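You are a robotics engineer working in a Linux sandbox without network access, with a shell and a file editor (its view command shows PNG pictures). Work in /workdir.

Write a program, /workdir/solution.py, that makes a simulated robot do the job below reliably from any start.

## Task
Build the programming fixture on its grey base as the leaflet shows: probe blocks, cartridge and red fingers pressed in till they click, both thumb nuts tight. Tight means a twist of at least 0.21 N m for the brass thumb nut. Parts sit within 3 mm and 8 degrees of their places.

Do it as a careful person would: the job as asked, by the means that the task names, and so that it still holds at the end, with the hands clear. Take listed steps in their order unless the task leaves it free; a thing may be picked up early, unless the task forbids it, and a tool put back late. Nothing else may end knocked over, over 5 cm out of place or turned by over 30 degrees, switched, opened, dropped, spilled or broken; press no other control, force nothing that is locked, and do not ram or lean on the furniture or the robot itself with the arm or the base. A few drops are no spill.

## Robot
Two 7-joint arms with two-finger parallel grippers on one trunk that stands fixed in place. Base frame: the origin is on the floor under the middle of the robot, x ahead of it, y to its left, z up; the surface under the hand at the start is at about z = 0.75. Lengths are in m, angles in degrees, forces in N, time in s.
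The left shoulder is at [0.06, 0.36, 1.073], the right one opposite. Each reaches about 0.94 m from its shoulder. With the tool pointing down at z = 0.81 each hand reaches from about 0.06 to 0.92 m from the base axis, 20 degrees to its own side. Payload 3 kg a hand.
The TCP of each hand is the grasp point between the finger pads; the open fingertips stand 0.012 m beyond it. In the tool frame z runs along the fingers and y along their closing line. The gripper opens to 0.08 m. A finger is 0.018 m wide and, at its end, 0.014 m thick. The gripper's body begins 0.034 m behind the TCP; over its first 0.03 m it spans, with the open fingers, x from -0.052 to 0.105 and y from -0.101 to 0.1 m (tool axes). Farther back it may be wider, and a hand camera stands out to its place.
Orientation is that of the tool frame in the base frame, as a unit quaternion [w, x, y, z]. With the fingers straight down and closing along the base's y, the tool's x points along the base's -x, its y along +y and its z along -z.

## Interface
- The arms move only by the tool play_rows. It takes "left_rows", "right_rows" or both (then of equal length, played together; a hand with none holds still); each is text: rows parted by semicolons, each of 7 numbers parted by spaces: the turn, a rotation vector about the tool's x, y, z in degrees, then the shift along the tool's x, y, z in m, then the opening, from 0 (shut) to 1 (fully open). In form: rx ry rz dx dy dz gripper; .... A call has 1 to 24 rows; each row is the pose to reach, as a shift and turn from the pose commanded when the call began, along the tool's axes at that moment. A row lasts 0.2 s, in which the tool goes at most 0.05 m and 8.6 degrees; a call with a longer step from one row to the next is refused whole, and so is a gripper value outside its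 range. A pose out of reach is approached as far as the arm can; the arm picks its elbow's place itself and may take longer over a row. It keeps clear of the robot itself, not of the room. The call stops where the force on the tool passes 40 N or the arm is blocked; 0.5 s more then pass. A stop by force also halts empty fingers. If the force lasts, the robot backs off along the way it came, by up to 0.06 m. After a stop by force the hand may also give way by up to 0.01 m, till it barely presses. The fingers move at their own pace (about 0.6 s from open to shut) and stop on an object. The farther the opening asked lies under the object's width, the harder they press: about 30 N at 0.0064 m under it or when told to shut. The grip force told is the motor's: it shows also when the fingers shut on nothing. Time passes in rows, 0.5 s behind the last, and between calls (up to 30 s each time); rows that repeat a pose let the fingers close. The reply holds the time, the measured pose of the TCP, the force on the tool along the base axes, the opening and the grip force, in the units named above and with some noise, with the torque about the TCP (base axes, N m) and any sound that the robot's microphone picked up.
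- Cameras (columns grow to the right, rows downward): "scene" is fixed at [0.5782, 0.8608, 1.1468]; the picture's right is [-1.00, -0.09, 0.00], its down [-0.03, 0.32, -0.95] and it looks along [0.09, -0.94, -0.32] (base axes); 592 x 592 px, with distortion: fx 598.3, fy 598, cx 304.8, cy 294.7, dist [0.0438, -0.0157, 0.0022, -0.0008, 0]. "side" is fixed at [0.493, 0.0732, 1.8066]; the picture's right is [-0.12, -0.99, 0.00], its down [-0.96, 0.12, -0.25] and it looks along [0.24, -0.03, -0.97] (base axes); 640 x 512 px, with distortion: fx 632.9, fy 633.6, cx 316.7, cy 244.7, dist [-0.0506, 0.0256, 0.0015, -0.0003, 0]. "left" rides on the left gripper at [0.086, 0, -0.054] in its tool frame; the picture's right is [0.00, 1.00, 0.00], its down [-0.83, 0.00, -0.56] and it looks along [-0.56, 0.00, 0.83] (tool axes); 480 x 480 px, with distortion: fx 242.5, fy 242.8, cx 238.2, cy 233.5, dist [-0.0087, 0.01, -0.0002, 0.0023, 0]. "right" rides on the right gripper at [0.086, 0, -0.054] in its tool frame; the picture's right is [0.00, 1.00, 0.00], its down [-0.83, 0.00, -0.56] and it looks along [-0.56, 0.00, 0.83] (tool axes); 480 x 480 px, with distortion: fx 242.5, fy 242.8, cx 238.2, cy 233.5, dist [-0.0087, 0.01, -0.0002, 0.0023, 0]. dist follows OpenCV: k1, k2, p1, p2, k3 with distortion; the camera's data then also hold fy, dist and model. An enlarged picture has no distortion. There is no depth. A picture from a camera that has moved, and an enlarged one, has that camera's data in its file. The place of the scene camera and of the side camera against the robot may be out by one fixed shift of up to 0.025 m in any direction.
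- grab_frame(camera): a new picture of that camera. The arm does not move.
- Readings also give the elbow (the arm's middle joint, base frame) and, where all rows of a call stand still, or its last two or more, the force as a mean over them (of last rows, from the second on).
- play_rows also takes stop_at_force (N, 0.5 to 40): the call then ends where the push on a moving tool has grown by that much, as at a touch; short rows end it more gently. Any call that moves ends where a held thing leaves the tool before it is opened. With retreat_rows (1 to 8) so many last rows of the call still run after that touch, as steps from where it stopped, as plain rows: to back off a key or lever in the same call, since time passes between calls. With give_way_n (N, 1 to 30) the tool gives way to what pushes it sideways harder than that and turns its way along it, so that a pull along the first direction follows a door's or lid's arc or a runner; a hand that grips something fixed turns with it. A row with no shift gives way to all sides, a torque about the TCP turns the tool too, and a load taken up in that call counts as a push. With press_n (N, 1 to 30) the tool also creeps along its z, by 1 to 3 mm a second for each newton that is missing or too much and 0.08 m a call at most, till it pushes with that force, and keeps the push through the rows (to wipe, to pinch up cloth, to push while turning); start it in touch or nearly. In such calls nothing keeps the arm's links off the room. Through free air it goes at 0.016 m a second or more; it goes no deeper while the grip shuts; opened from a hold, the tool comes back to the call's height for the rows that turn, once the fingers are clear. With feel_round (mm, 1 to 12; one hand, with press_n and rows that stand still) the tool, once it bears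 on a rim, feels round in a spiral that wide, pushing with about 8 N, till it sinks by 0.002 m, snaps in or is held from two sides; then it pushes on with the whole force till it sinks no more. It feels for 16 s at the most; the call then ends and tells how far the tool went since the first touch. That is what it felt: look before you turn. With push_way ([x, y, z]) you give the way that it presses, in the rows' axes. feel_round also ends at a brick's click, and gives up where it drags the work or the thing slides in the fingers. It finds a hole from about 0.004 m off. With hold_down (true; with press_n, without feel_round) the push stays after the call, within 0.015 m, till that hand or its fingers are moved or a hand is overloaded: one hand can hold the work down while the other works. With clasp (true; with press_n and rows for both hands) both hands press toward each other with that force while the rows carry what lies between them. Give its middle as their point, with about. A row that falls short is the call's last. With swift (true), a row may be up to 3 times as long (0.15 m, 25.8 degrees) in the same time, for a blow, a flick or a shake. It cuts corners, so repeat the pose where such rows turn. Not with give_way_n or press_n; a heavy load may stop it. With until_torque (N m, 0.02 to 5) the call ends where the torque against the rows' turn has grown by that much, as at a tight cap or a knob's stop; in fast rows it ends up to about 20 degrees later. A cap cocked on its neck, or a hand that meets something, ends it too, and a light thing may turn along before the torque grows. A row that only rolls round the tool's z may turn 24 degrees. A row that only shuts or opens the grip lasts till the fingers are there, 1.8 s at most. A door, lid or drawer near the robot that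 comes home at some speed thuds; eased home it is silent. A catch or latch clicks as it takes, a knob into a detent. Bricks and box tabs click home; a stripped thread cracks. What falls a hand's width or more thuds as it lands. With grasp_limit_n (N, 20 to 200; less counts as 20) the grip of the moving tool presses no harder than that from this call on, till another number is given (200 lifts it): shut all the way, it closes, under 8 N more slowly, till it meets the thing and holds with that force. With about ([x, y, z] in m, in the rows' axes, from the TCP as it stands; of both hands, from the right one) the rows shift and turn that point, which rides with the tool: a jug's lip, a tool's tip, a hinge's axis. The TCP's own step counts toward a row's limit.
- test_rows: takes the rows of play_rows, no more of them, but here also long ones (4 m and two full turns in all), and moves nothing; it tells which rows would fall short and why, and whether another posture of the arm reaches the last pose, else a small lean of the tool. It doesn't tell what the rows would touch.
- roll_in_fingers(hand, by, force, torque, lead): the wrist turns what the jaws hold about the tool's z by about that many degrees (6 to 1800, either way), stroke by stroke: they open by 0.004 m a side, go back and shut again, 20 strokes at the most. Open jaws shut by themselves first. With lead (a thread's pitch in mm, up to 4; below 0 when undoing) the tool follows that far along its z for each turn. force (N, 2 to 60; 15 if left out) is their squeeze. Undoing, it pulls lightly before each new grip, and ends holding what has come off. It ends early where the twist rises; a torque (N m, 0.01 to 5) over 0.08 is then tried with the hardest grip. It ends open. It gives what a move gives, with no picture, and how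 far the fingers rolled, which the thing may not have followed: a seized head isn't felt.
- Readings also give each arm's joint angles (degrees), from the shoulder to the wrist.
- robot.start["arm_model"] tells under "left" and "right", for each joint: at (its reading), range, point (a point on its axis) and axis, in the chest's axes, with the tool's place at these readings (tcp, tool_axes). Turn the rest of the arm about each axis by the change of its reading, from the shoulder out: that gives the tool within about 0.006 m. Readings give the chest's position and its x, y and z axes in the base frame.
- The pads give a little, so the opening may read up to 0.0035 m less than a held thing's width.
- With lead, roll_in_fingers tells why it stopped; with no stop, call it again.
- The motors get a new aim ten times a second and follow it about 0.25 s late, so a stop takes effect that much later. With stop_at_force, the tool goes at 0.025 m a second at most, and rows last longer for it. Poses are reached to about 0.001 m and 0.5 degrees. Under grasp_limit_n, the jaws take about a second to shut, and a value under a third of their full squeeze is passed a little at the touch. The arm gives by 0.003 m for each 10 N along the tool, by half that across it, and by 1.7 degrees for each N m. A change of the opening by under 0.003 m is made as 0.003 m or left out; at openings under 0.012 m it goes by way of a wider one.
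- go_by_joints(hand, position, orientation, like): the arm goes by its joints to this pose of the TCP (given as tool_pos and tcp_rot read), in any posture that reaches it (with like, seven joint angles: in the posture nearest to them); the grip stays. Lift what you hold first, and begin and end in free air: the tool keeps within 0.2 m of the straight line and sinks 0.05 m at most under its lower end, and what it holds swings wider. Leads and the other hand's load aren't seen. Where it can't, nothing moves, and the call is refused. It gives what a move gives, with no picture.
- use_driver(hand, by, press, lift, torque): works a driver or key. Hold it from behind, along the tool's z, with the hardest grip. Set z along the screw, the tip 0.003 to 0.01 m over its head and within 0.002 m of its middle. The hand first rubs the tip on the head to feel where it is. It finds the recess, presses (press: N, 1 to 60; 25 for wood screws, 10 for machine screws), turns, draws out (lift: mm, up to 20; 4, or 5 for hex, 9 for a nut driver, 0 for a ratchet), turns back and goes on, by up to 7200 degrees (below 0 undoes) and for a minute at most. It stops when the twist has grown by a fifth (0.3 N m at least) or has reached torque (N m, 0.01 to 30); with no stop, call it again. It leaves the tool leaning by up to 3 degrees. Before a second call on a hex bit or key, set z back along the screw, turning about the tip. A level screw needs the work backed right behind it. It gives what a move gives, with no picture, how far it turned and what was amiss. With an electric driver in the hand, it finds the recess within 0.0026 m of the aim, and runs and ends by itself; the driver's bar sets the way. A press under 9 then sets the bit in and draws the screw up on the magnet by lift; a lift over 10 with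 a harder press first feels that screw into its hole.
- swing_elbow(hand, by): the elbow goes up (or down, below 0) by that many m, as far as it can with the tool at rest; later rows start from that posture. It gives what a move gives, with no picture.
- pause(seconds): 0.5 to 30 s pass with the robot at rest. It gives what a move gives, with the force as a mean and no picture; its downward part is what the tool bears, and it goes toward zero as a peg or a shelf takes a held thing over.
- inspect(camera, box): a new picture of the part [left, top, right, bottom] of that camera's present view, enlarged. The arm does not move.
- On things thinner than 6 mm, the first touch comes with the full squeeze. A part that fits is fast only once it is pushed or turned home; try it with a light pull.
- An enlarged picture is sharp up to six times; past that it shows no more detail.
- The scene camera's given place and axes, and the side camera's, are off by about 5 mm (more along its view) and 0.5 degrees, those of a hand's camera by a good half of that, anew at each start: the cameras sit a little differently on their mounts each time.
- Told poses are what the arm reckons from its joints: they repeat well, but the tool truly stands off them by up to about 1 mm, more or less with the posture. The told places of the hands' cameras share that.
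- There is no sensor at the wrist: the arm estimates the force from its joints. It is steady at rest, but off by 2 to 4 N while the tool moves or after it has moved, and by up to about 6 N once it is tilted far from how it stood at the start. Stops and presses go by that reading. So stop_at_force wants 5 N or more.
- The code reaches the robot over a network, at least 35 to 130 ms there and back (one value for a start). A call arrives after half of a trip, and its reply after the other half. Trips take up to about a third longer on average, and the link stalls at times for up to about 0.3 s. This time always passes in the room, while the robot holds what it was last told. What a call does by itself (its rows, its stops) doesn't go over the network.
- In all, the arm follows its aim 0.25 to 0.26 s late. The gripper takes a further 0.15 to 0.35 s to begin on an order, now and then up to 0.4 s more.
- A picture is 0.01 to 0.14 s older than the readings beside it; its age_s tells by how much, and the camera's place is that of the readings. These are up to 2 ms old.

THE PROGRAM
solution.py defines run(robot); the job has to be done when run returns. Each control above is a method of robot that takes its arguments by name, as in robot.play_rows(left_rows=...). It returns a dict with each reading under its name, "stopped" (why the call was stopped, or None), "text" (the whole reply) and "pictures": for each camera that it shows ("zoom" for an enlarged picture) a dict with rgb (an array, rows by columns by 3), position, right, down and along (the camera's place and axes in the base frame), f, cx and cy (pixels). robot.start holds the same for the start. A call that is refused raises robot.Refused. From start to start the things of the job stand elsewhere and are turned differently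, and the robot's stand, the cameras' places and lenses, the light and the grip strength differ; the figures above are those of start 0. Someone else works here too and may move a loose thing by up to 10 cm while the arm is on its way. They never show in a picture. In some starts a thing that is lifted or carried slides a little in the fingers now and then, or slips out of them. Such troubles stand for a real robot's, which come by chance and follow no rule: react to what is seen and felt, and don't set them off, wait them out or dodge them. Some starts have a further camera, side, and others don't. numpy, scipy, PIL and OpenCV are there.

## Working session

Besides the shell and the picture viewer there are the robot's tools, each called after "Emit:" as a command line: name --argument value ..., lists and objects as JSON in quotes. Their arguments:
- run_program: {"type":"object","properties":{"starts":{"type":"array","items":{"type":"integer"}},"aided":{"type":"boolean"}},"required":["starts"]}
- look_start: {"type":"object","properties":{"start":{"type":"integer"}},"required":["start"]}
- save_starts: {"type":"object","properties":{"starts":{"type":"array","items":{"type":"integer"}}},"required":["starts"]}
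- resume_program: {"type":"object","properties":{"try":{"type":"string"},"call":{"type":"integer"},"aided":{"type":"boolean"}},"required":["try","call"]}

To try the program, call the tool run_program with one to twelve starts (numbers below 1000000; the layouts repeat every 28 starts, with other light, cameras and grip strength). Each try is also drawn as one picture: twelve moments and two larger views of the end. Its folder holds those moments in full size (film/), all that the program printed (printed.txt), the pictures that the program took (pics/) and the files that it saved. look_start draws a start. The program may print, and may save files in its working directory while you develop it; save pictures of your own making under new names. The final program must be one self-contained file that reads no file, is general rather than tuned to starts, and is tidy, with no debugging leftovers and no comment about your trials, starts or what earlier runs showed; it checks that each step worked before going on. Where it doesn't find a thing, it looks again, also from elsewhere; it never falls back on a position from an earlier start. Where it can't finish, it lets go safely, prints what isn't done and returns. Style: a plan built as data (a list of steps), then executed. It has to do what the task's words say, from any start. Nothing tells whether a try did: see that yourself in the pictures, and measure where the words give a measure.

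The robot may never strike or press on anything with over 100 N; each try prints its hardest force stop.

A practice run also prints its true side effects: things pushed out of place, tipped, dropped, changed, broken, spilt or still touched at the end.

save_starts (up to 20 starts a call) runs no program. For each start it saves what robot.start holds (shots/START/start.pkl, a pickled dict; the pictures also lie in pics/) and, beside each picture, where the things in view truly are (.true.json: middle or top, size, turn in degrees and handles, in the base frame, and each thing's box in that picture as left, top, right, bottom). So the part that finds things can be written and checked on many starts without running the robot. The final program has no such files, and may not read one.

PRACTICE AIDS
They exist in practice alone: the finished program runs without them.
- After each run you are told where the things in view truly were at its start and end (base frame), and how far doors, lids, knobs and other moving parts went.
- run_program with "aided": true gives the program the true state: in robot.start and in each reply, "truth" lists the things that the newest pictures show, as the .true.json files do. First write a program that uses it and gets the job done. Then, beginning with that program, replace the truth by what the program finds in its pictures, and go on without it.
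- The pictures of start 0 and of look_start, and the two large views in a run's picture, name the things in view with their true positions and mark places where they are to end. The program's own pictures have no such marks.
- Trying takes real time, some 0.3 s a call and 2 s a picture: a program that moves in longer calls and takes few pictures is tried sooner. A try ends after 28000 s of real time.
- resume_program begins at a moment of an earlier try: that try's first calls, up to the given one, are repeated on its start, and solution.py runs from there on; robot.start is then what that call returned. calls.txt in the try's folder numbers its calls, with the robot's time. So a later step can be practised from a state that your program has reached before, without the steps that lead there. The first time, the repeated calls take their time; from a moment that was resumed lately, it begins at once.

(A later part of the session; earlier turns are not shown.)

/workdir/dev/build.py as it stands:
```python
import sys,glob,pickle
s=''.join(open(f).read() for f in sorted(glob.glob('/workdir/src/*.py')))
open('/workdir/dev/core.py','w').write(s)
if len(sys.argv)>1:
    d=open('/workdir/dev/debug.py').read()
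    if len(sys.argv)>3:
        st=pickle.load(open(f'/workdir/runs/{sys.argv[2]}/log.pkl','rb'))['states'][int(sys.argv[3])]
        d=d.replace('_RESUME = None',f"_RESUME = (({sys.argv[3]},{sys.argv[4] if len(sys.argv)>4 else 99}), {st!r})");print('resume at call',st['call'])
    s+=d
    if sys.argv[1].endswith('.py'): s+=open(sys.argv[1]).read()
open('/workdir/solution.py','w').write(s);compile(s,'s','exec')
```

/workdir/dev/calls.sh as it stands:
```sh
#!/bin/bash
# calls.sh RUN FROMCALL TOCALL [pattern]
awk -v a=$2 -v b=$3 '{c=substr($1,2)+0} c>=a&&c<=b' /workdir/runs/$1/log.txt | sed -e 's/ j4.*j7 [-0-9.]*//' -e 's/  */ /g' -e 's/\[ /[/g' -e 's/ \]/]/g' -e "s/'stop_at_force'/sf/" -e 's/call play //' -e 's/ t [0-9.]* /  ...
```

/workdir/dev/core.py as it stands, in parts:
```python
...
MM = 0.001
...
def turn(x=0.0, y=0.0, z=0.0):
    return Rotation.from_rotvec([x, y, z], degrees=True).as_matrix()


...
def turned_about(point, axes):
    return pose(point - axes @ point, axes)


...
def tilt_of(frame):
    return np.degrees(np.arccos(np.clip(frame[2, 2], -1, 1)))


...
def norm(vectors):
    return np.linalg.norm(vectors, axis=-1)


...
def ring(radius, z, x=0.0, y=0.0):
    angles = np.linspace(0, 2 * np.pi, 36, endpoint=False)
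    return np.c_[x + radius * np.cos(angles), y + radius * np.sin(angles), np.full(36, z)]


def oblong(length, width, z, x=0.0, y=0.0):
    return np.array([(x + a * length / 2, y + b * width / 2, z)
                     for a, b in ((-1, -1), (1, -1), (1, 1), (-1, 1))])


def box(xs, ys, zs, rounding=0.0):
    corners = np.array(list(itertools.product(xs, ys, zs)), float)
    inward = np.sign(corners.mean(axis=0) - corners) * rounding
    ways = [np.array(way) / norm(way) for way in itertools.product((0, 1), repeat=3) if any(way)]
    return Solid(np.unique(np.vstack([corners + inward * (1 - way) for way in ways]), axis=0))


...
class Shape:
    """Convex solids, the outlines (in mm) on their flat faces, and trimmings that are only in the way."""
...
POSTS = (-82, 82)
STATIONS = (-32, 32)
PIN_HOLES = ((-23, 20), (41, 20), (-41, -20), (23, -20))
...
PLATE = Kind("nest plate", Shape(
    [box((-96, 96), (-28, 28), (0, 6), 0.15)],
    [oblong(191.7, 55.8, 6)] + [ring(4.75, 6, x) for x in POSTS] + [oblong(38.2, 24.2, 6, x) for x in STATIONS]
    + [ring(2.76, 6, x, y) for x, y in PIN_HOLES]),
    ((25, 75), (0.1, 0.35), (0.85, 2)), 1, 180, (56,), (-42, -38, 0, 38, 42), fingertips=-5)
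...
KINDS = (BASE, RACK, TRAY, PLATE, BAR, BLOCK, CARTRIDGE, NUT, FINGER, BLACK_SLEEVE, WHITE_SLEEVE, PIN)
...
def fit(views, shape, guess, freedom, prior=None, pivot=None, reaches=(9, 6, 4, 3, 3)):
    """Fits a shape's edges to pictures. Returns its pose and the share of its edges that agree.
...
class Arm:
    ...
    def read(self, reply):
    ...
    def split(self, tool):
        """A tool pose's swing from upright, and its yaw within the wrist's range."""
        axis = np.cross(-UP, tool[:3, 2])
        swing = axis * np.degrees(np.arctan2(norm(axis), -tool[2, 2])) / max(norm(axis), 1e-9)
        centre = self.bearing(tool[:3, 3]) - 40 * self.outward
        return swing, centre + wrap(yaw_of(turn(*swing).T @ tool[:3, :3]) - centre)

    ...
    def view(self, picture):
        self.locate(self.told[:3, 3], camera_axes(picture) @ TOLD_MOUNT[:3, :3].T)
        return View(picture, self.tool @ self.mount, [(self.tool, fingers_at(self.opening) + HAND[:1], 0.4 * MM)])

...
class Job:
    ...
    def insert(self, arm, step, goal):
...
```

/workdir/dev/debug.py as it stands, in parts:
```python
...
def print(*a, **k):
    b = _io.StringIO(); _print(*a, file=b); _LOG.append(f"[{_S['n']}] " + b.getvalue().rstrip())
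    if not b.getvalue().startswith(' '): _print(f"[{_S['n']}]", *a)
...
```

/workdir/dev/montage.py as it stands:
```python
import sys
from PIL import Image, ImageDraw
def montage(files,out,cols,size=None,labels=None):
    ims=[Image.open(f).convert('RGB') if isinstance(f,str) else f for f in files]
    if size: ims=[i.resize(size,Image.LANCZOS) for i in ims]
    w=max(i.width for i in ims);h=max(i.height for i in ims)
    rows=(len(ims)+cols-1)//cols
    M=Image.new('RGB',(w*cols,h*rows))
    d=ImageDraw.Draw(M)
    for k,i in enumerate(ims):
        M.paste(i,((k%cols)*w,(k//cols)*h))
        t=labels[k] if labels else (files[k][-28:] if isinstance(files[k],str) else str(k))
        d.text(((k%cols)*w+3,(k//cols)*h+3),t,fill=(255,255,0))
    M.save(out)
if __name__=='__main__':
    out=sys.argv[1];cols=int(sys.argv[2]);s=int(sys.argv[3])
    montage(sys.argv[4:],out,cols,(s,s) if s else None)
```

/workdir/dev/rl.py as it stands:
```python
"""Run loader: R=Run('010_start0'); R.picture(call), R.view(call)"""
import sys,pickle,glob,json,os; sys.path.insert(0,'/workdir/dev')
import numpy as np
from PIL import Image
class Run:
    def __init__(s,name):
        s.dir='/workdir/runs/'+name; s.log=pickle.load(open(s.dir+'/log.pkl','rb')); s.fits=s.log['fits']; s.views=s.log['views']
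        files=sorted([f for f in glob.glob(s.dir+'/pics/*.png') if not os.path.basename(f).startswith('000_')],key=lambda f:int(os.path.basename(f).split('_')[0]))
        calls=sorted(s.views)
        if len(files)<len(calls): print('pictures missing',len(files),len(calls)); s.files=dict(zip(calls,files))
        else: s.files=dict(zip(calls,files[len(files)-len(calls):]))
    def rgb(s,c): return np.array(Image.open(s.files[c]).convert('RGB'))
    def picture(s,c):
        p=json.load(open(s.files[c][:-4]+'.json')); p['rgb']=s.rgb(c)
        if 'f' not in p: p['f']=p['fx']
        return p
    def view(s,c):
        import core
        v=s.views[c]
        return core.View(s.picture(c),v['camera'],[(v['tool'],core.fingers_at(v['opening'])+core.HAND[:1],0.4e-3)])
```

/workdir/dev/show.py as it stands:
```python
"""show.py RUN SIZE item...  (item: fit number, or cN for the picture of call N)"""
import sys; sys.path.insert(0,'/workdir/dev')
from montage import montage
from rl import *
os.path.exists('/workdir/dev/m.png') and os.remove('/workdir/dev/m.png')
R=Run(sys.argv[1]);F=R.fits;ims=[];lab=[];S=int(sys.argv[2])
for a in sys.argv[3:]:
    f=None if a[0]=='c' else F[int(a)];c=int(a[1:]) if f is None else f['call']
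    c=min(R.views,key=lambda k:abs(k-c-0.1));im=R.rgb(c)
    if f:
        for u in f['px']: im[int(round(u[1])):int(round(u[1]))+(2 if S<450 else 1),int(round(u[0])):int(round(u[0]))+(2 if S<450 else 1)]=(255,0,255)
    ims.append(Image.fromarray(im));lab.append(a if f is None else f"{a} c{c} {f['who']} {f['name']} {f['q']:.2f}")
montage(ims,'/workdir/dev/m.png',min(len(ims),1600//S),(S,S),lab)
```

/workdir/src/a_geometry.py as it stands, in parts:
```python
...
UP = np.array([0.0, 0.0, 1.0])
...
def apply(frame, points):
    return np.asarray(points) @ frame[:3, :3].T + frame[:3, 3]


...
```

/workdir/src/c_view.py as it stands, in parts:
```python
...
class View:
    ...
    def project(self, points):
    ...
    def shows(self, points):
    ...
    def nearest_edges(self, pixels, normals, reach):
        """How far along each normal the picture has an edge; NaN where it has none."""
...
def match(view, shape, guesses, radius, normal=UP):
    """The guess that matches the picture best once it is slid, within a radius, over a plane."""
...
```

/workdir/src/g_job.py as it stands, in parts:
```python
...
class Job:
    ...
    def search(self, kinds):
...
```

Emit:
resume_program --try "017_start8" --call 599 --aided true

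```text
start 8: the program ran to its end; ended at 923 s after 322 calls; force stops 0; side effects: flash pin is still touched; picture: runs/018_start8/film.png
truly, at the start (base frame, m): cream nest plate middle [0.664, 0.341, 0.769], turned -109.0 degrees; orange pressure bar middle [0.763, 0.307, 0.77], turned -109.0 degrees; short white sleeve middle [0.874, 0.351, 0.761], turned -109.0 degrees; long black sleeve middle [0.857, 0.302, 0.766], turned -109.0 degrees; short white sleeve middle [0.84, 0.253, 0.761], turned -109.0 degrees; long black sleeve middle [0.822, 0.203, 0.766], turned -109.0 degrees; steel locating pin middle [0.854, -0.166, 0.782], turned -106.0 degrees; steel locating pin middle [0.844, -0.205, 0.782], turned -106.0 degrees; steel locating pin middle [0.833, -0.243, 0.782], turned -106.0 degrees; steel locating pin middle [0.822, -0.282, 0.782], turned -106.0 degrees; brown probe block middle [0.644, -0.084, 0.762], turned -58.0 degrees; red pressure finger middle [0.811, -0.32, 0.773], turned -106.0 degrees; brass thumb nut middle [0.651, -0.161, 0.757], turned -100.0 degrees; brown probe block middle [0.71, -0.153, 0.762], turned -127.0 degrees; red pressure finger middle [0.801, -0.359, 0.773], turned -106.0 degrees; brass thumb nut middle [0.588, -0.258, 0.757], turned -100.0 degrees
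truly, at the end (base frame, m): cream nest plate middle [0.77, 0.039, 0.797], turned -90.0 degrees; orange pressure bar middle [0.763, 0.307, 0.77], turned -109.0 degrees; short white sleeve middle [0.771, -0.042, 0.787], turned -145.0 degrees; long black sleeve middle [0.857, 0.302, 0.766], turned -109.0 degrees; short white sleeve middle [0.771, 0.122, 0.787], turned -167.0 degrees; long black sleeve middle [0.822, 0.203, 0.766], turned -109.0 degrees; steel locating pin middle [0.77, 0.083, 0.802], turned 89.0 degrees; steel locating pin middle [0.788, 0.101, 0.784], turned -180.0 degrees; steel locating pin middle [0.661, -0.036, 0.755], turned -19.0 degrees; steel locating pin middle [0.751, 0.016, 0.816], turned -115.0 degrees; brown probe block middle [0.77, 0.072, 0.793], turned -90.0 degrees; red pressure finger middle [0.811, -0.32, 0.773], turned -106.0 degrees; brass thumb nut middle [0.651, -0.161, 0.757], turned -100.0 degrees; brown probe block middle [0.77, 0.008, 0.793], turned -90.0 degrees; red pressure finger middle [0.801, -0.359, 0.773], turned -106.0 degrees; brass thumb nut middle [0.588, -0.258, 0.757], turned -100.0 degrees
[921] CRASH Traceback (most recent call last):
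  File "solution.py", line 1290, in run
    try: _run(robot)
         ~~~~^^^^^^^
  File "solution.py", line 1205, in run
    job.carry_out(step)
    ~~~~~~~~~~~~~^^^^^^
  File "solution.py", line 1289, in <lambda>
    Job.carry_out = lambda self, step: co(self, step) if k[0] <= PLAN.index(step) <= k[1] else None
                                       ~~^^^^^^^^^^^^
  File "solution.py", line 1268, in g
    r = f(self, *a, **k)
  File "solution.py", line 1191, in carry_out
    return self.insert(transfer.arm, step, transfer.goal)
           ~~~~~~~~~~~^^^^^^^^^^^^^^^^^^^^^^^^^^^^^^^^^^^
  File "solution.py", line 1310, in _insert
    raise SystemError
SystemError

real 654
```

```bash
cd /workdir; W=260 dev/calls.sh 018_start8 0 2000 'route| X |CRASH' | sed 's/, /,/g'; dev/calls.sh 018_start8 0 2000 'aim' | head -8 | cut -c1-150
```

```text
[604] route [822.15 -281.97 781.12] right cost 0.6 width 0.009000000000000001 lean 8 -> -10 slack 43 at [-0. -0.97 22.3]
[646] X 0 0 [0.55 0.06 6.27] [(0,0),(0,0),(0,0),(6,0)] [-0.05 -0.15 3.67] [(0,0),(0,0),(0,0),(3,0)] [(0,0),(0,0),(0,0),(12,0)]
[669] X 0 0 [0.28 0.11 5.6] [(0,0),(0,0),(0,0),(6,0)] [0.38 0.11 3.1] [(0,0),(0,0),(0,0),(3,0)] [(0,0),(0,0),(0,0),(12,0)]
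[688] X 0.5 0 [-0.07 -0.16 5.89] [(0,0),(0,0),(0,0),(6,0)] [-0.07 -0.26 2.69] [(0,0),(0,0),(0,0),(3,0)] [(0,0),(0,0),(0,0),(12,0)]
[711] X -0.5 0 [-0.47 0.19 5.77] [(0,0),(0,0),(0,0),(6,0)] [-0.17 0.19 3.67] [(0,0),(0,0),(0,0),(3,0)] [(0,0),(0,0),(0,0),(12,0)]
[734] X 0 0.5 [0.13 0.86 6.45] [(0,0),(0,0),(0,0),(6,0)] [0.12 0.87 2.65] [(0,0),(0,0),(0,0),(3,0)] [(0,0),(0,0),(0,0),(12,0)]
[754] X 0 -0.5 [-0.25 -0.72 5.95] [(0,0),(0,0),(0,0),(6,0)] [-0.05 -0.32 3.45] [(0,0),(0,0),(0,0),(3,0)] [(0,0),(0,0),(0,0),(12,0)]
[772] X 0 0 [0.13 0.05 5.63] [(0,0),(0,0),(0,0),(5,0)] [0.23 0.25 3.23] [(0,0),(0,0),(0,0),(3,0)] [(0,0),(0,0),(0,0),(12,0)]
[790] X 0.9 0 [0.76 -0.11 5.83] [(0,0),(0,0),(0,0),(6,0)] [0.68 0.1 3.33] [(0,0),(0,0),(0,0),(3,0)] [(0,0),(0,0),(0,0),(12,0)]
[808] X -0.9 0 [-0.67 0.01 6.61] [(0,0),(0,0),(0,0),(6,0)] [-0.57 0.12 2.91] [(0,0),(0,0),(0,0),(3,0)] [(0,0),(0,0),(0,0),(12,0)]
[827] X 0 0.9 [-0.02 1.25 6.61] [(-2,9),(4,9),(4,9),(6,0)] [-0.52 1.04 3.21] [(4,128),(2,13),(0,9),(3,0)] [(0,90),(-18,90),(3,90),(12,1)]
[847] X 0 -0.9 [0.46 -1.12 5.87] [(0,90),(-18,90),(3,90),(6,0)] [0.66 -1.13 3.27] [(0,90),(-18,90),(3,90),(3,0)] [(0,90),(-18,90),(3,90),(12,0)]
[867] X 1.6 0 [1.59 -0.06 6.76] [(0,90),(-18,90),(-2,80),(6,0)] [1.95 0.24 6.46] [(0,90),(-18,90),(-47,90),(6,0)] [(0,90),(-18,90),(-47,90),(11,0)]
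[888] X -1.6 0 [-0.69 -0.05 5.95] [(0,90),(-18,90),(-47,90),(6,0)] [-0.89 0.24 3.25] [(0,90),(-18,90),(-47,90),(3,0)] [(0,90),(-18,90),(-47,90),(12,0)]
[904] X 0 1.6 [0.15 1.54 6.26] [(0,90),(-18,90),(-47,90),(6,0)] [0.48 1.73 5.96] [(0,90),(-18,90),(-47,90),(6,0)] [(0,90),(-18,90),(-47,90),(11,0)]
[920] X 0 -1.6 [-0.31 -1.54 6.85] [(0,90),(-18,90),(-47,90),(6,0)] [-0.51 -0.74 5.85] [(0,90),(-18,90),(-47,90),(6,1)] [(0,90),(-18,90),(-47,90),(14,1)]
[921] CRASH Traceback (most recent call last):
[625] fit#8 aim nest plate 1 q=1.00 [769.02 39.5 796.] tilt 0.0 d [-0.21 0.22 0.] [-0. -0. 0.13] true-err [-0.98 -0.5 -1.] tilt 0
[628] fit#9 aim nest plate 2 q=0.90 [769.19 39.7 796.] tilt 0.0 d [0.17 0.2 -0.] [-0. 0. 0.02] true-err [-0.81 -0.3 -1.] tilt 0
[634] fit#12 aim nest plate 1 q=1.00 [768.98 39.56 796.] tilt 0.0 d [-0.12 0.39 0.] [-0. -0. -0.02] true-err [-1.02 -0.44 -1.] tilt 0
[637] fit#13 aim nest plate 2 q=0.88 [768.95 39.57 796.] tilt 0.0 d [-0.03 0.01 0.] [-0. -0. 0.02] true-err [-1.05 -0.43 -1.] tilt 0
[650] fit#16 aim nest plate 1 q=1.00 [768.85 39.59 796.] tilt 0.0 d [-0.1 0.02 0.] [-0. -0. -0.] true-err [-1.15 -0.41 -1.] tilt 0
[653] fit#17 aim nest plate 2 q=0.89 [769.06 39.62 796.] tilt 0.0 d [0.2 0.03 -0.] [0. 0. 0.04] true-err [-0.94 -0.38 -1.] tilt 0
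[673] fit#20 aim nest plate 1 q=1.00 [769.42 39.63 796.] tilt 0.0 d [0.27 -0.52 0.] [-0. -0. 0.06] true-err [-0.58 -0.37 -1.] tilt 0
[676] fit#21 aim nest plate 2 q=0.87 [769.61 39.66 796.] tilt 0.0 d [0.19 0.03 -0.] [0. 0. 0.1] true-err [-0.39 -0.34 -1.] tilt 0
```

```bash
cd /workdir; python3 dev/build.py; cat > /tmp/t.py <<'E'
import sys,pickle,time; sys.path.insert(0,'/workdir/dev')
from core import *
from rl import Run
np.set_printoptions(precision=2,suppress=True,linewidth=200)
R=Run('018_start8');K={k.name:k for k in KINDS};out=[]
for c,d in R.views.items():
    if d['tool'][2,3]>0.822 or d['tool'][1,3]<-0.1 or R.picture(c)['f']>300: continue
    v=R.view(c);P=[f for n,f in d['things'] if n=='nest plate'][0]
    v.blockers+=[(f,K[n].shape.bulk,-0.7e-3) for n,f in d['things'] if n!='nest plate' and norm(f[:3,3]-P[:3,3])<0.12]
    t=time.time()
    res=[fit([v],PLATE.shape,P@turned_about(np.array([0,-9*MM*np.sign(a),0]),turn(x=a)),(5,0.01,0.5,1,1,0.5),pivot=P) for a in (-9,-4,0,4,9)]
    T,q=max(res,key=lambda r:r[1])
    out.append(f"{c} true {[x['tilt'] for x in d['truth'] if 'nest' in x['name']]} est {tilt_of(T):.1f} q {q:.2f}/{res[2][1]:.2f} {tilt_of(res[2][0]):.1f}")
print(' | '.join(out))
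E
python3 /tmp/t.py;  python3 dev/show.py 018_start8 530 8 9 c824
```

```text
642 true [0] est 0.2 q 0.94/0.94 0.2 | 644 true [0] est 0.1 q 0.93/0.93 0.1 | 665 true [0] est 0.3 q 0.97/0.97 0.3 | 667 true [0] est 0.1 q 0.95/0.95 0.1 | 684 true [0] est 0.2 q 0.96/0.96 0.2 | 686 true [0] est 0.2 q 0.95/0.95 0.2 | 707 true [0] est 0.2 q 0.97/0.97 0.2 | 709 true [0] est 0.2 q 0.95/0.95 0.1 | 730 true [0] est 0.3 q 0.95/0.94 0.2 | 732 true [0] est 0.1 q 0.95/0.95 0.1 | 750 true [0] est 0.2 q 0.96/0.96 0.2 | 752 true [0] est 0.2 q 0.93/0.93 0.2 | 768 true [0] est 0.2 q 0.95/0.95 0.2 | 770 true [0] est 0.2 q 0.93/0.93 0.2 | 786 true [0] est 0.3 q 0.96/0.96 0.3 | 788 true [0] est 0.1 q 0.94/0.94 0.1 | 804 true [0] est 0.2 q 0.98/0.98 0.2 | 806 true [0] est 0.2 q 0.96/0.95 0.1 | 823 true [9] est 8.8 q 0.96/0.63 5.0 | 825 true [0] est 0.1 q 0.94/0.94 0.1 | 843 true [0] est 0.2 q 0.94/0.94 0.2 | 845 true [0] est 0.2 q 0.94/0.94 0.2 | 863 true [11] est 11.5 q 0.92/0.47 1.5 | 865 true [13] est 13.6 q 0.99/0.49 3.6 | 884 true [0] est 0.1 q 0.97/0.97 0.1 | 886 true [0] est 0.1 q 0.95/0.95 0.1 | 900 true [10] est 10.1 q 0.98/0.54 1.0 | 902 true [13] est 13.6 q 0.99/0.57 4.3 | 916 true [9] est 9.7 q 0.98/0.64 2.0 | 918 true [9] est 9.2 q 0.97/0.64 0.9
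```

View /workdir/dev/m.png

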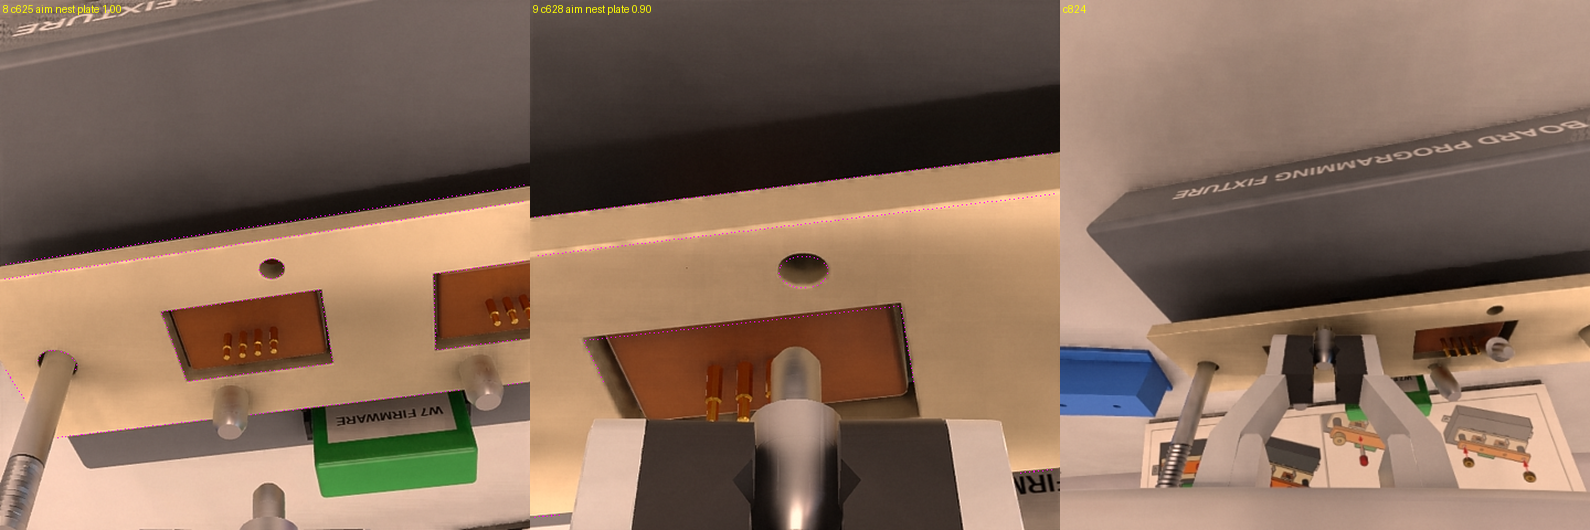

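```bash
cd /workdir; cat >> dev/rl.py <<'E'
    def full(s,c,name,near=None):
        """view with all other things as blockers"""
        import core
        v=s.view(c);K={k.name:k for k in core.KINDS};T=s.views[c]['things']
        own=[f for n,f in T if n==name];own=min(own,key=lambda f:np.linalg.norm(f[:3,3]-near[:3,3])) if near is not None and own else own[0] if own else near
        v.blockers+=[(f,K[n].shape.bulk,-0.7e-3) for n,f in T if f is not own and np.linalg.norm(f[:3,3]-own[:3,3])<0.16]
        return v
E
cat > /tmp/t.py <<'E'
import sys,pickle,time; sys.path.insert(0,'/workdir/dev')
from core import *
from rl import Run
np.set_printoptions(precision=2,suppress=True,linewidth=200)
D=[]
for s in (1,2,4,7,8):
    R=Run(f'017_start{s}');tb=R.log['states'][0]['table']
    for f in R.fits:
        if f['who']=='aim' and f['name']=='nest plate':
            T=f['T'].copy();T[2,3]=tb+0.044;D.append((R.full(f['call'],'nest plate'),T))
inner=[ring(4.75, 6, x) for x in POSTS] + [oblong(38.2, 24.2, 6, x) for x in STATIONS]+ [ring(2.76, 6, x, y) for x, y in PIN_HOLES]
FR=(0.003, 0.003, 1, 1, 1, 0.003)
S=Shape([box((-96, 96), (-28, 28), (0, 6))],inner);S.solids=[]
ref=[fit([v],S,T,FR,reaches=(14,9,6,4,3)) for v,T in D];print('inner',np.array([q for _,q in ref]))
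for w,r,o in ((28,.15,1),(28,.15,0),(28,.5,0),(28,.8,0),(28,1.2,0),(27.5,.3,0),(27.5,.6,0)):
    S=Shape([box((-96, 96), (-w, w), (0, 6), r)],inner+[oblong(191.7,55.8,6)]*o)
    F=[fit([v],S,T,FR,reaches=(9,6,4,3)) for (v,_),(T,_) in zip(D,ref)]
    d=np.array([(a[0]-b[0])[:2,3]*1e3 for a,b in zip(F,ref)])
    print(w,r,o,'q %.2f min %.2f'%(np.mean([q for _,q in F]),min(q for _,q in F)),d.mean(0),d.std(0))
E
python3 /tmp/t.py
```

```text
inner [0.99 1.   0.99 0.97 1.   1.   0.98 0.95 1.   1.   0.99 1.   1.   1.   0.94 0.94 1.   1.   0.99 1.  ]
28 0.15 1 q 0.85 min 0.67 [-0.01  0.  ] [0.09 0.04]
28 0.15 0 q 0.83 min 0.61 [ 0.05 -0.02] [0.29 0.07]
28 0.5 0 q 0.86 min 0.63 [0.2  0.03] [0.19 0.07]
28 0.8 0 q 0.85 min 0.56 [0.13 0.03] [0.11 0.05]
28 1.2 0 q 0.80 min 0.56 [0.01 0.  ] [0.04 0.01]
27.5 0.3 0 q 0.81 min 0.56 [0.   0.01] [0.06 0.02]
27.5 0.6 0 q 0.78 min 0.57 [-0.06  0.03] [0.07 0.05]
```

```bash
cd /workdir; python3 - <<'E'
s=open('/tmp/t.py').read();s=s[:s.index('for w,r,o')]+'''
for (v,_),(T,_) in list(zip(D,ref))[:12]:
    out=[]
    for y,z in((-28,0),(-28,6),(28,6)):
        sg=1 if T[0,1]>0 else -1
        P=apply(T,np.array([(x,y*sg,z) for x in np.arange(-90,90,1.)])*MM);P2=P+T[:3,0]*MM
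        ok=v.shows(P)
        if ok.sum()<8: out.append('-');continue
        px=v.project(P[ok]);t=v.project(P2[ok])-px;n=t[:,::-1]*[1,-1]/norm(t)[:,None]
        up=((v.project(P[ok]+UP*MM)-px)*n).sum(1);xx=((v.project(P[ok]+[MM,0,0])-px)*n).sum(1)
        g=v.nearest_edges(px,n,9)
        out.append('dz %.2f|dx %.2f'%(np.nanmedian(g/up),np.nanmedian(g/xx)))
    print(out)
'''
exec(s)
E
```

```text
inner [0.99 1.   0.99 0.97 1.   1.   0.98 0.95 1.   1.   0.99 1.   1.   1.   0.94 0.94 1.   1.   0.99 1.  ]
['-', '-', 'dz 0.07|dx 0.13']
['-', '-', 'dz -0.13|dx -0.13']
['dz 0.75|dx 0.72', 'dz 0.02|dx 0.02', '-']
['dz 1.11|dx 0.50', 'dz 0.37|dx 0.18', 'dz -0.11|dx -0.13']
['-', '-', 'dz 0.03|dx 0.07']
['-', '-', 'dz -0.12|dx -0.12']
['dz 0.72|dx 0.73', 'dz 0.01|dx 0.01', '-']
['dz 1.15|dx 0.52', 'dz 0.44|dx 0.21', '-']
['-', '-', 'dz 0.02|dx 0.05']
['-', '-', 'dz -0.12|dx -0.11']
['dz 0.68|dx 0.65', 'dz -0.00|dx -0.00', '-']
['dz 0.53|dx 0.69', 'dz -0.16|dx -0.22', 'dz 0.01|dx 0.02']
```

```bash
cd /workdir; python3 - <<'E'
s=open('/tmp/t.py').read();s=s[:s.index('D=[]')]+s[s.index('inner='):s.index('ref=')]+'''
R=Run('018_start8');F=[f for f in R.fits if f['who']=='aim' and len(f['calls'])==2][:5]
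for f in F:
    V=[R.full(c,'nest plate') for c in f['calls']]
    T,q=fit(V,S,f['T'],(0.003,0.003,1,2,2,2));print(T[:3,3]*1e3,q,'nominal 793.12')
for s in (1,2,4,5,7,8):
    R=Run(f'017_start{s}');tb=R.log['states'][0]['table']
    for f in R.fits:
        if f['who']=='measure' and f['name']=='nest plate' and len(f['calls'])==3:
            V=[R.full(c,'nest plate') for c in f['calls']];T,q=fit(V,S,f['T'],(0.003,0.003,1,2,2,2));o=[]
            for zb in (0,0.35,0.7,1):
                o.append(fit(V,Shape([box((-96,96),(-28,28),(zb,6),.15)],inner),T,(0.003,0.003,1,2,2,2))[1])
            print(s,'top over table %.2f'%((T[2,3]-tb)*1e3+6),round(q,2),'full model %.2f'%((f['T'][2,3]-tb)*1e3+6),np.array(o))
'''
exec(s)
E
```

```text
[769.58  39.58 792.25] 0.9142011834319527 nominal 793.12
[768.82  39.61 793.16] 0.9573170731707317 nominal 793.12
[769.3   39.54 792.36] 0.908256880733945 nominal 793.12
[769.83  39.6  792.48] 0.9221183800623053 nominal 793.12
[770.22  39.45 792.23] 0.9290123456790124 nominal 793.12
1 top over table 21.33 0.97 full model 21.47 [0.98 0.98 0.98 0.97]
2 top over table 21.03 0.98 full model 20.97 [0.99 0.99 0.98 0.97]
4 top over table 21.39 0.95 full model 21.30 [0.92 0.96 0.97 0.97]
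4 top over table 21.40 0.94 full model 21.36 [0.95 0.96 0.96 0.95]
5 top over table 22.67 0.87 full model 23.01 [0.86 0.84 0.88 0.83]
7 top over table 21.57 0.93 full model 21.55 [0.96 0.96 0.95 0.94]
8 top over table 22.15 0.95 full model 22.12 [0.97 0.97 0.97 0.95]
```

```bash
cd /workdir; python3 - <<'E'
import sys; sys.path.insert(0,'/workdir/dev')
from rl import *
from collections import defaultdict
np.set_printoptions(precision=1,suppress=True,linewidth=200)
nom={'probe block':0,'cartridge':0,'thumb nut':0,'white sleeve':4,'black sleeve':4,'nest plate':16,'pressure bar':16,'locating pin':22,'red finger':5}
G=defaultdict(list);H=defaultdict(list)
for s in (1,2,3,4,5,7,8,9):
    R=Run(f'017_start{s}');tb=R.log['states'][0]['table'];print(s,round(tb*1e3-750,2),end=' | ')
    for f in R.fits:
        if f['who']=='measure' and len(f['calls'])==3 and f['q']>.75:
            e=(f['T'][2,3]-tb)*1e3-nom[f['name']]
            if abs(e)<4: (H if abs(f['T'][1,3]-.04)<.12 else G)[f['name']].append(e)
print()
for k in G: print(k,'%.2f sd %.2f'%(np.mean(G[k]),np.std(G[k])),len(G[k]),'| near base',np.array(H[k]))
E
```

```text
1 0.75 | 2 0.69 | 3 0.12 | 4 0.56 | 5 0.76 | 7 0.21 | 8 -0.88 | 9 0.27 | 
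probe block -0.11 sd 0.10 13 | near base [ 0.1  0.2 -0.1]
cartridge -0.34 sd 0.29 7 | near base [-0.4 -0.1 -0.2 -0.3  0.6 -0.4 -0.2 -0.3]
white sleeve 0.05 sd 0.53 13 | near base []
nest plate -0.30 sd 0.57 9 | near base []
locating pin -0.15 sd 0.28 32 | near base []
black sleeve 0.08 sd 0.55 8 | near base []
pressure bar 0.20 sd 0.61 5 | near base []
thumb nut -0.23 sd 0.70 7 | near base [-0.8 -0.3]
red finger -0.20 sd 0.08 4 | near base []
```

```bash
cd /workdir; python3 - <<'E'
s=open('/tmp/t.py').read();s=s[:s.index('D=[]')]+s[s.index('inner='):s.index('ref=')]+'''
B=Shape([box((-96, 96), (-15, 15), (0, 8))],[ring(4.7, 8, x) for x in POSTS] + [ring(4.27, 8, x) for x in STATIONS]);B.solids=[]
for s in (1,2,3,4,5,7,8,9):
    R=Run(f'017_start{s}');tb=R.log['states'][0]['table']
    f=[f for f in R.fits if f['who'] in('aim','confirm') and f['name']=='nest plate'][:2]
    V=[R.full(g['call'],'nest plate') for g in f];best=[]
    T0=f[0]['T'].copy();T0[2,3]=tb+.044
    A,qa=fit(V[:1],S,match(V[0],S,[T0],2*MM),FR);Bq,qb=fit(V[1:],S,match(V[1],S,[A],2*MM),FR)
    T,q=fit(V,S,A,(0.003,0.003,1,2,2,2),reaches=(14,9,6,4,3,3))
    A2,q2=fit(V[:1],S,A,(0.003,0.003,1,2,2,2))
    print(s,'both: z-44 %.2f'%((T[2,3]-tb)*1e3-44),round(q,2),'x diff at nominal',(Bq-A)[:2,3]*1e3,round(qa,2),round(qb,2),'perspective z %.2f'%((A2[2,3]-tb)*1e3-44))
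'''
exec(s)
E
```

```text
1 both: z-44 -0.12 0.99 x diff at nominal [ 0.07 -0.58] 1.0 0.99 perspective z -0.46
2 both: z-44 -0.28 0.98 x diff at nominal [-0.28 -0.73] 1.0 1.0 perspective z -0.00
3 both: z-44 -0.33 0.99 x diff at nominal [-0.53 -0.38] 0.98 0.99 perspective z -0.18
4 both: z-44 0.13 0.88 x diff at nominal [ 0.49 -0.93] 1.0 1.0 perspective z -0.36
5 both: z-44 -0.71 0.8 x diff at nominal [-1.11  0.87] 0.95 0.99 perspective z 0.95
7 both: z-44 -0.46 0.99 x diff at nominal [-0.38 -0.9 ] 0.98 1.0 perspective z -0.40
8 both: z-44 -0.44 0.99 x diff at nominal [-0.86 -0.55] 0.89 1.0 perspective z -0.24
9 both: z-44 -0.53 0.97 x diff at nominal [-0.47 -1.08] 0.92 0.98 perspective z -0.01
```

```bash
cd /workdir; dev/calls.sh 017_start4 252 262 '^\[[0-9]*\] [lr] ' | cut -c1-130; echo; dev/calls.sh 017_start4 393 401 '^\[[0-9]*\] [lr] '| cut -c1-130;  echo; dev/calls.sh 012_start4 190 197 '^\[[0-9]*\] [lr] '| cut -c1-130; echo;  dev/calls.sh 012_start4 245 251 '^\[[0-9]*\] [lr] '| cut -c1-130; echo; dev/calls.sh 012_start5 198 205 '^\[[0-9]*\] [lr] '| cut -c1-130; python3 - <<'E'
import re,glob
for d in sorted(glob.glob('/workdir/runs/017*')):
    out=[];step=0;prev=None
    for l in open(d+'/log.txt'):
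        if '=== step' in l: step=int(l.split()[3])
        m=re.search(r'\[(\d+)\].* o ([\d.]+) ([\d.]+) j4',l)
        if m and 1.5<float(m[3])<22: out.append(f"s{step}:{m[1]}:{m[3]}")
    print(d[-6:],out)
E
```

```text
[254] l 1 {sf: 12} [599.1 59.5 781.] F [0.1, 0.0, 2.6] o 0.0511 0.1
[255] l 1 {sf: 12} [598.2 59.8 781.] F [0.3, -0.2, 1.4] o 0.0511 0.1
[256] l 3 [598.2 59.8 781.] F [0.8, -1.2, 1.6] o 0.0429 37.9
[258] l 3 [598.8 59.7 788.4] F [-0.3, -1.4, 0.2] o 0.0429 38.1
[260] l 3 [598.3 59.8 842.] F [-0.7, -0.5, 1.0] o 0.0333 0.0 STOP ['stopped in row 3 (left hand): the held thing left the tool; th
[261] l 3 [598.3 60. 841.8] F [-0.3, -0.3, 0.2] o 0.0 29.4
[262] l 14 [439.1 459.9 1002.9] F [0.9, -1.6, -0.3] o 0.0 29.6

[394] l 1 {sf: 12} [656.1 365.6 773.2] F [1.5, -0.5, 0.5] o 0.0629 0.1
[395] l 3 [656. 365.6 773.3] F [1.5, -0.8, 0.5] o 0.0559 37.9
[397] l 3 [656.4 365.7 781.2] F [1.0, 0.0, -1.5] o 0.0559 38.3
[399] l 5 [655.5 365.4 865.7] F [1.1, 0.0, 0.3] o 0.0459 0.1 STOP ['stopped in row 5 (left hand): the held thing left the tool; th
[400] l 3 [655.7 365.6 865.5] F [1.4, 0.2, 0.3] o 0.0 29.2
[401] l 13 [438.7 459.7 1002.9] F [2.5, -0.8, -0.5] o 0.0 29.2

[190] r 1 [661.7 -366.9 778.5] F [-0.5, 0.7, 1.0] o 0.0511 0.1
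[191] r 3 [661.7 -367. 778.4] F [-0.5, 0.6, 0.8] o 0.0433 37.5
[193] r 3 [661.9 -367.1 786.4] F [-0.3, 0.7, -1.2] o 0.0433 38.1
[195] r 2 [662.1 -367.1 808.3] F [-1.0, -0.1, 0.4] o 0.0433 37.8
[196] r 12 [619.3 -99.2 807.4] F [0.9, -0.4, -0.3] o 0.0333 0.1 STOP ['stopped in row 8 (right hand): the held thing left the tool
[197] r 3 [618.9 -99.2 807.7] F [0.6, -0.6, 0.0] o 0.0 27.4

[245] l 1 [832.1 260.5 772.] F [0.6, -0.8, 1.3] o 0.0252 0.1
[246] l 3 [832.1 260.5 772.] F [0.6, -1.2, 1.6] o 0.017 37.9
[248] l 3 [832. 260.2 780.1] F [-0.7, -0.6, -0.7] o 0.017 38.0
[250] l 5 [831.3 260.3 835.8] F [1.1, -1.4, -0.4] o 0.0 29.1 STOP ['stopped in row 3 (left hand): the held thing left the tool; th
[251] l 3 [831.3 260.3 836.] F [0.8, -0.5, 0.0] o 0.0 28.8

[199] r 3 [620.6 -290.4 778.2] F [1.7, -0.4, -0.3] o 0.0433 29.5
[201] r 3 [620.8 -290. 786.1] F [0.8, -0.8, -2.3] o 0.0433 28.7
[203] r 1 [620.9 -289.9 805.4] F [-0.2, -0.6, -2.1] o 0.0433 29.0
[204] r 10 [610.2 -121. 806.5] F [-0.7, 0.0, -2.1] o 0.0127 0.1 STOP ['stopped in row 6 (right hand): the held thing left the tool
[205] r 3 [609.9 -120.9 806.4] F [-0.9, -0.4, -1.9] o 0.0 23.0
start1 []
start2 []
start3 []
start4 []
start5 []
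start7 []
start8 []
start9 []
```

```bash
cd /workdir; wc -l src/*; ls dev runs
```

```text
  153 src/a_geometry.py
  110 src/b_parts.py
  166 src/c_view.py
  156 src/d_arm.py
  209 src/e_scene.py
   79 src/f_grips.py
  335 src/g_job.py
 1208 total
dev:
basepos.py
build.py
cal.py
cal2.py
cal3.py
cal4.py
calls.sh
colours.py
core.py
debug.py
ed.py
fd.py
lg.sh
lib0.py
m.png
m2.png
m3.png
measure.py
measure2.py
montage.py
pics.py
rl.py
show.py
side_0.png
side_12.png
side_18.png
side_24.png
side_6.png
slips.py
trace.py
x_cal.py
x_pin.py
x_settle.py

runs:
003_start0
004_start0
005_start0
006_start0
007_start0
007_start1
007_start21
007_start6
008_start2
009_start0
010_start0
011_start0
012_start0
012_start1
012_start2
012_start3
012_start4
012_start5
013_start2
013_start4
013_start5
014_start0
015_start0
016_start0
017_start1
017_start2
017_start3
017_start4
017_start5
017_start7
017_start8
017_start9
018_start8
```

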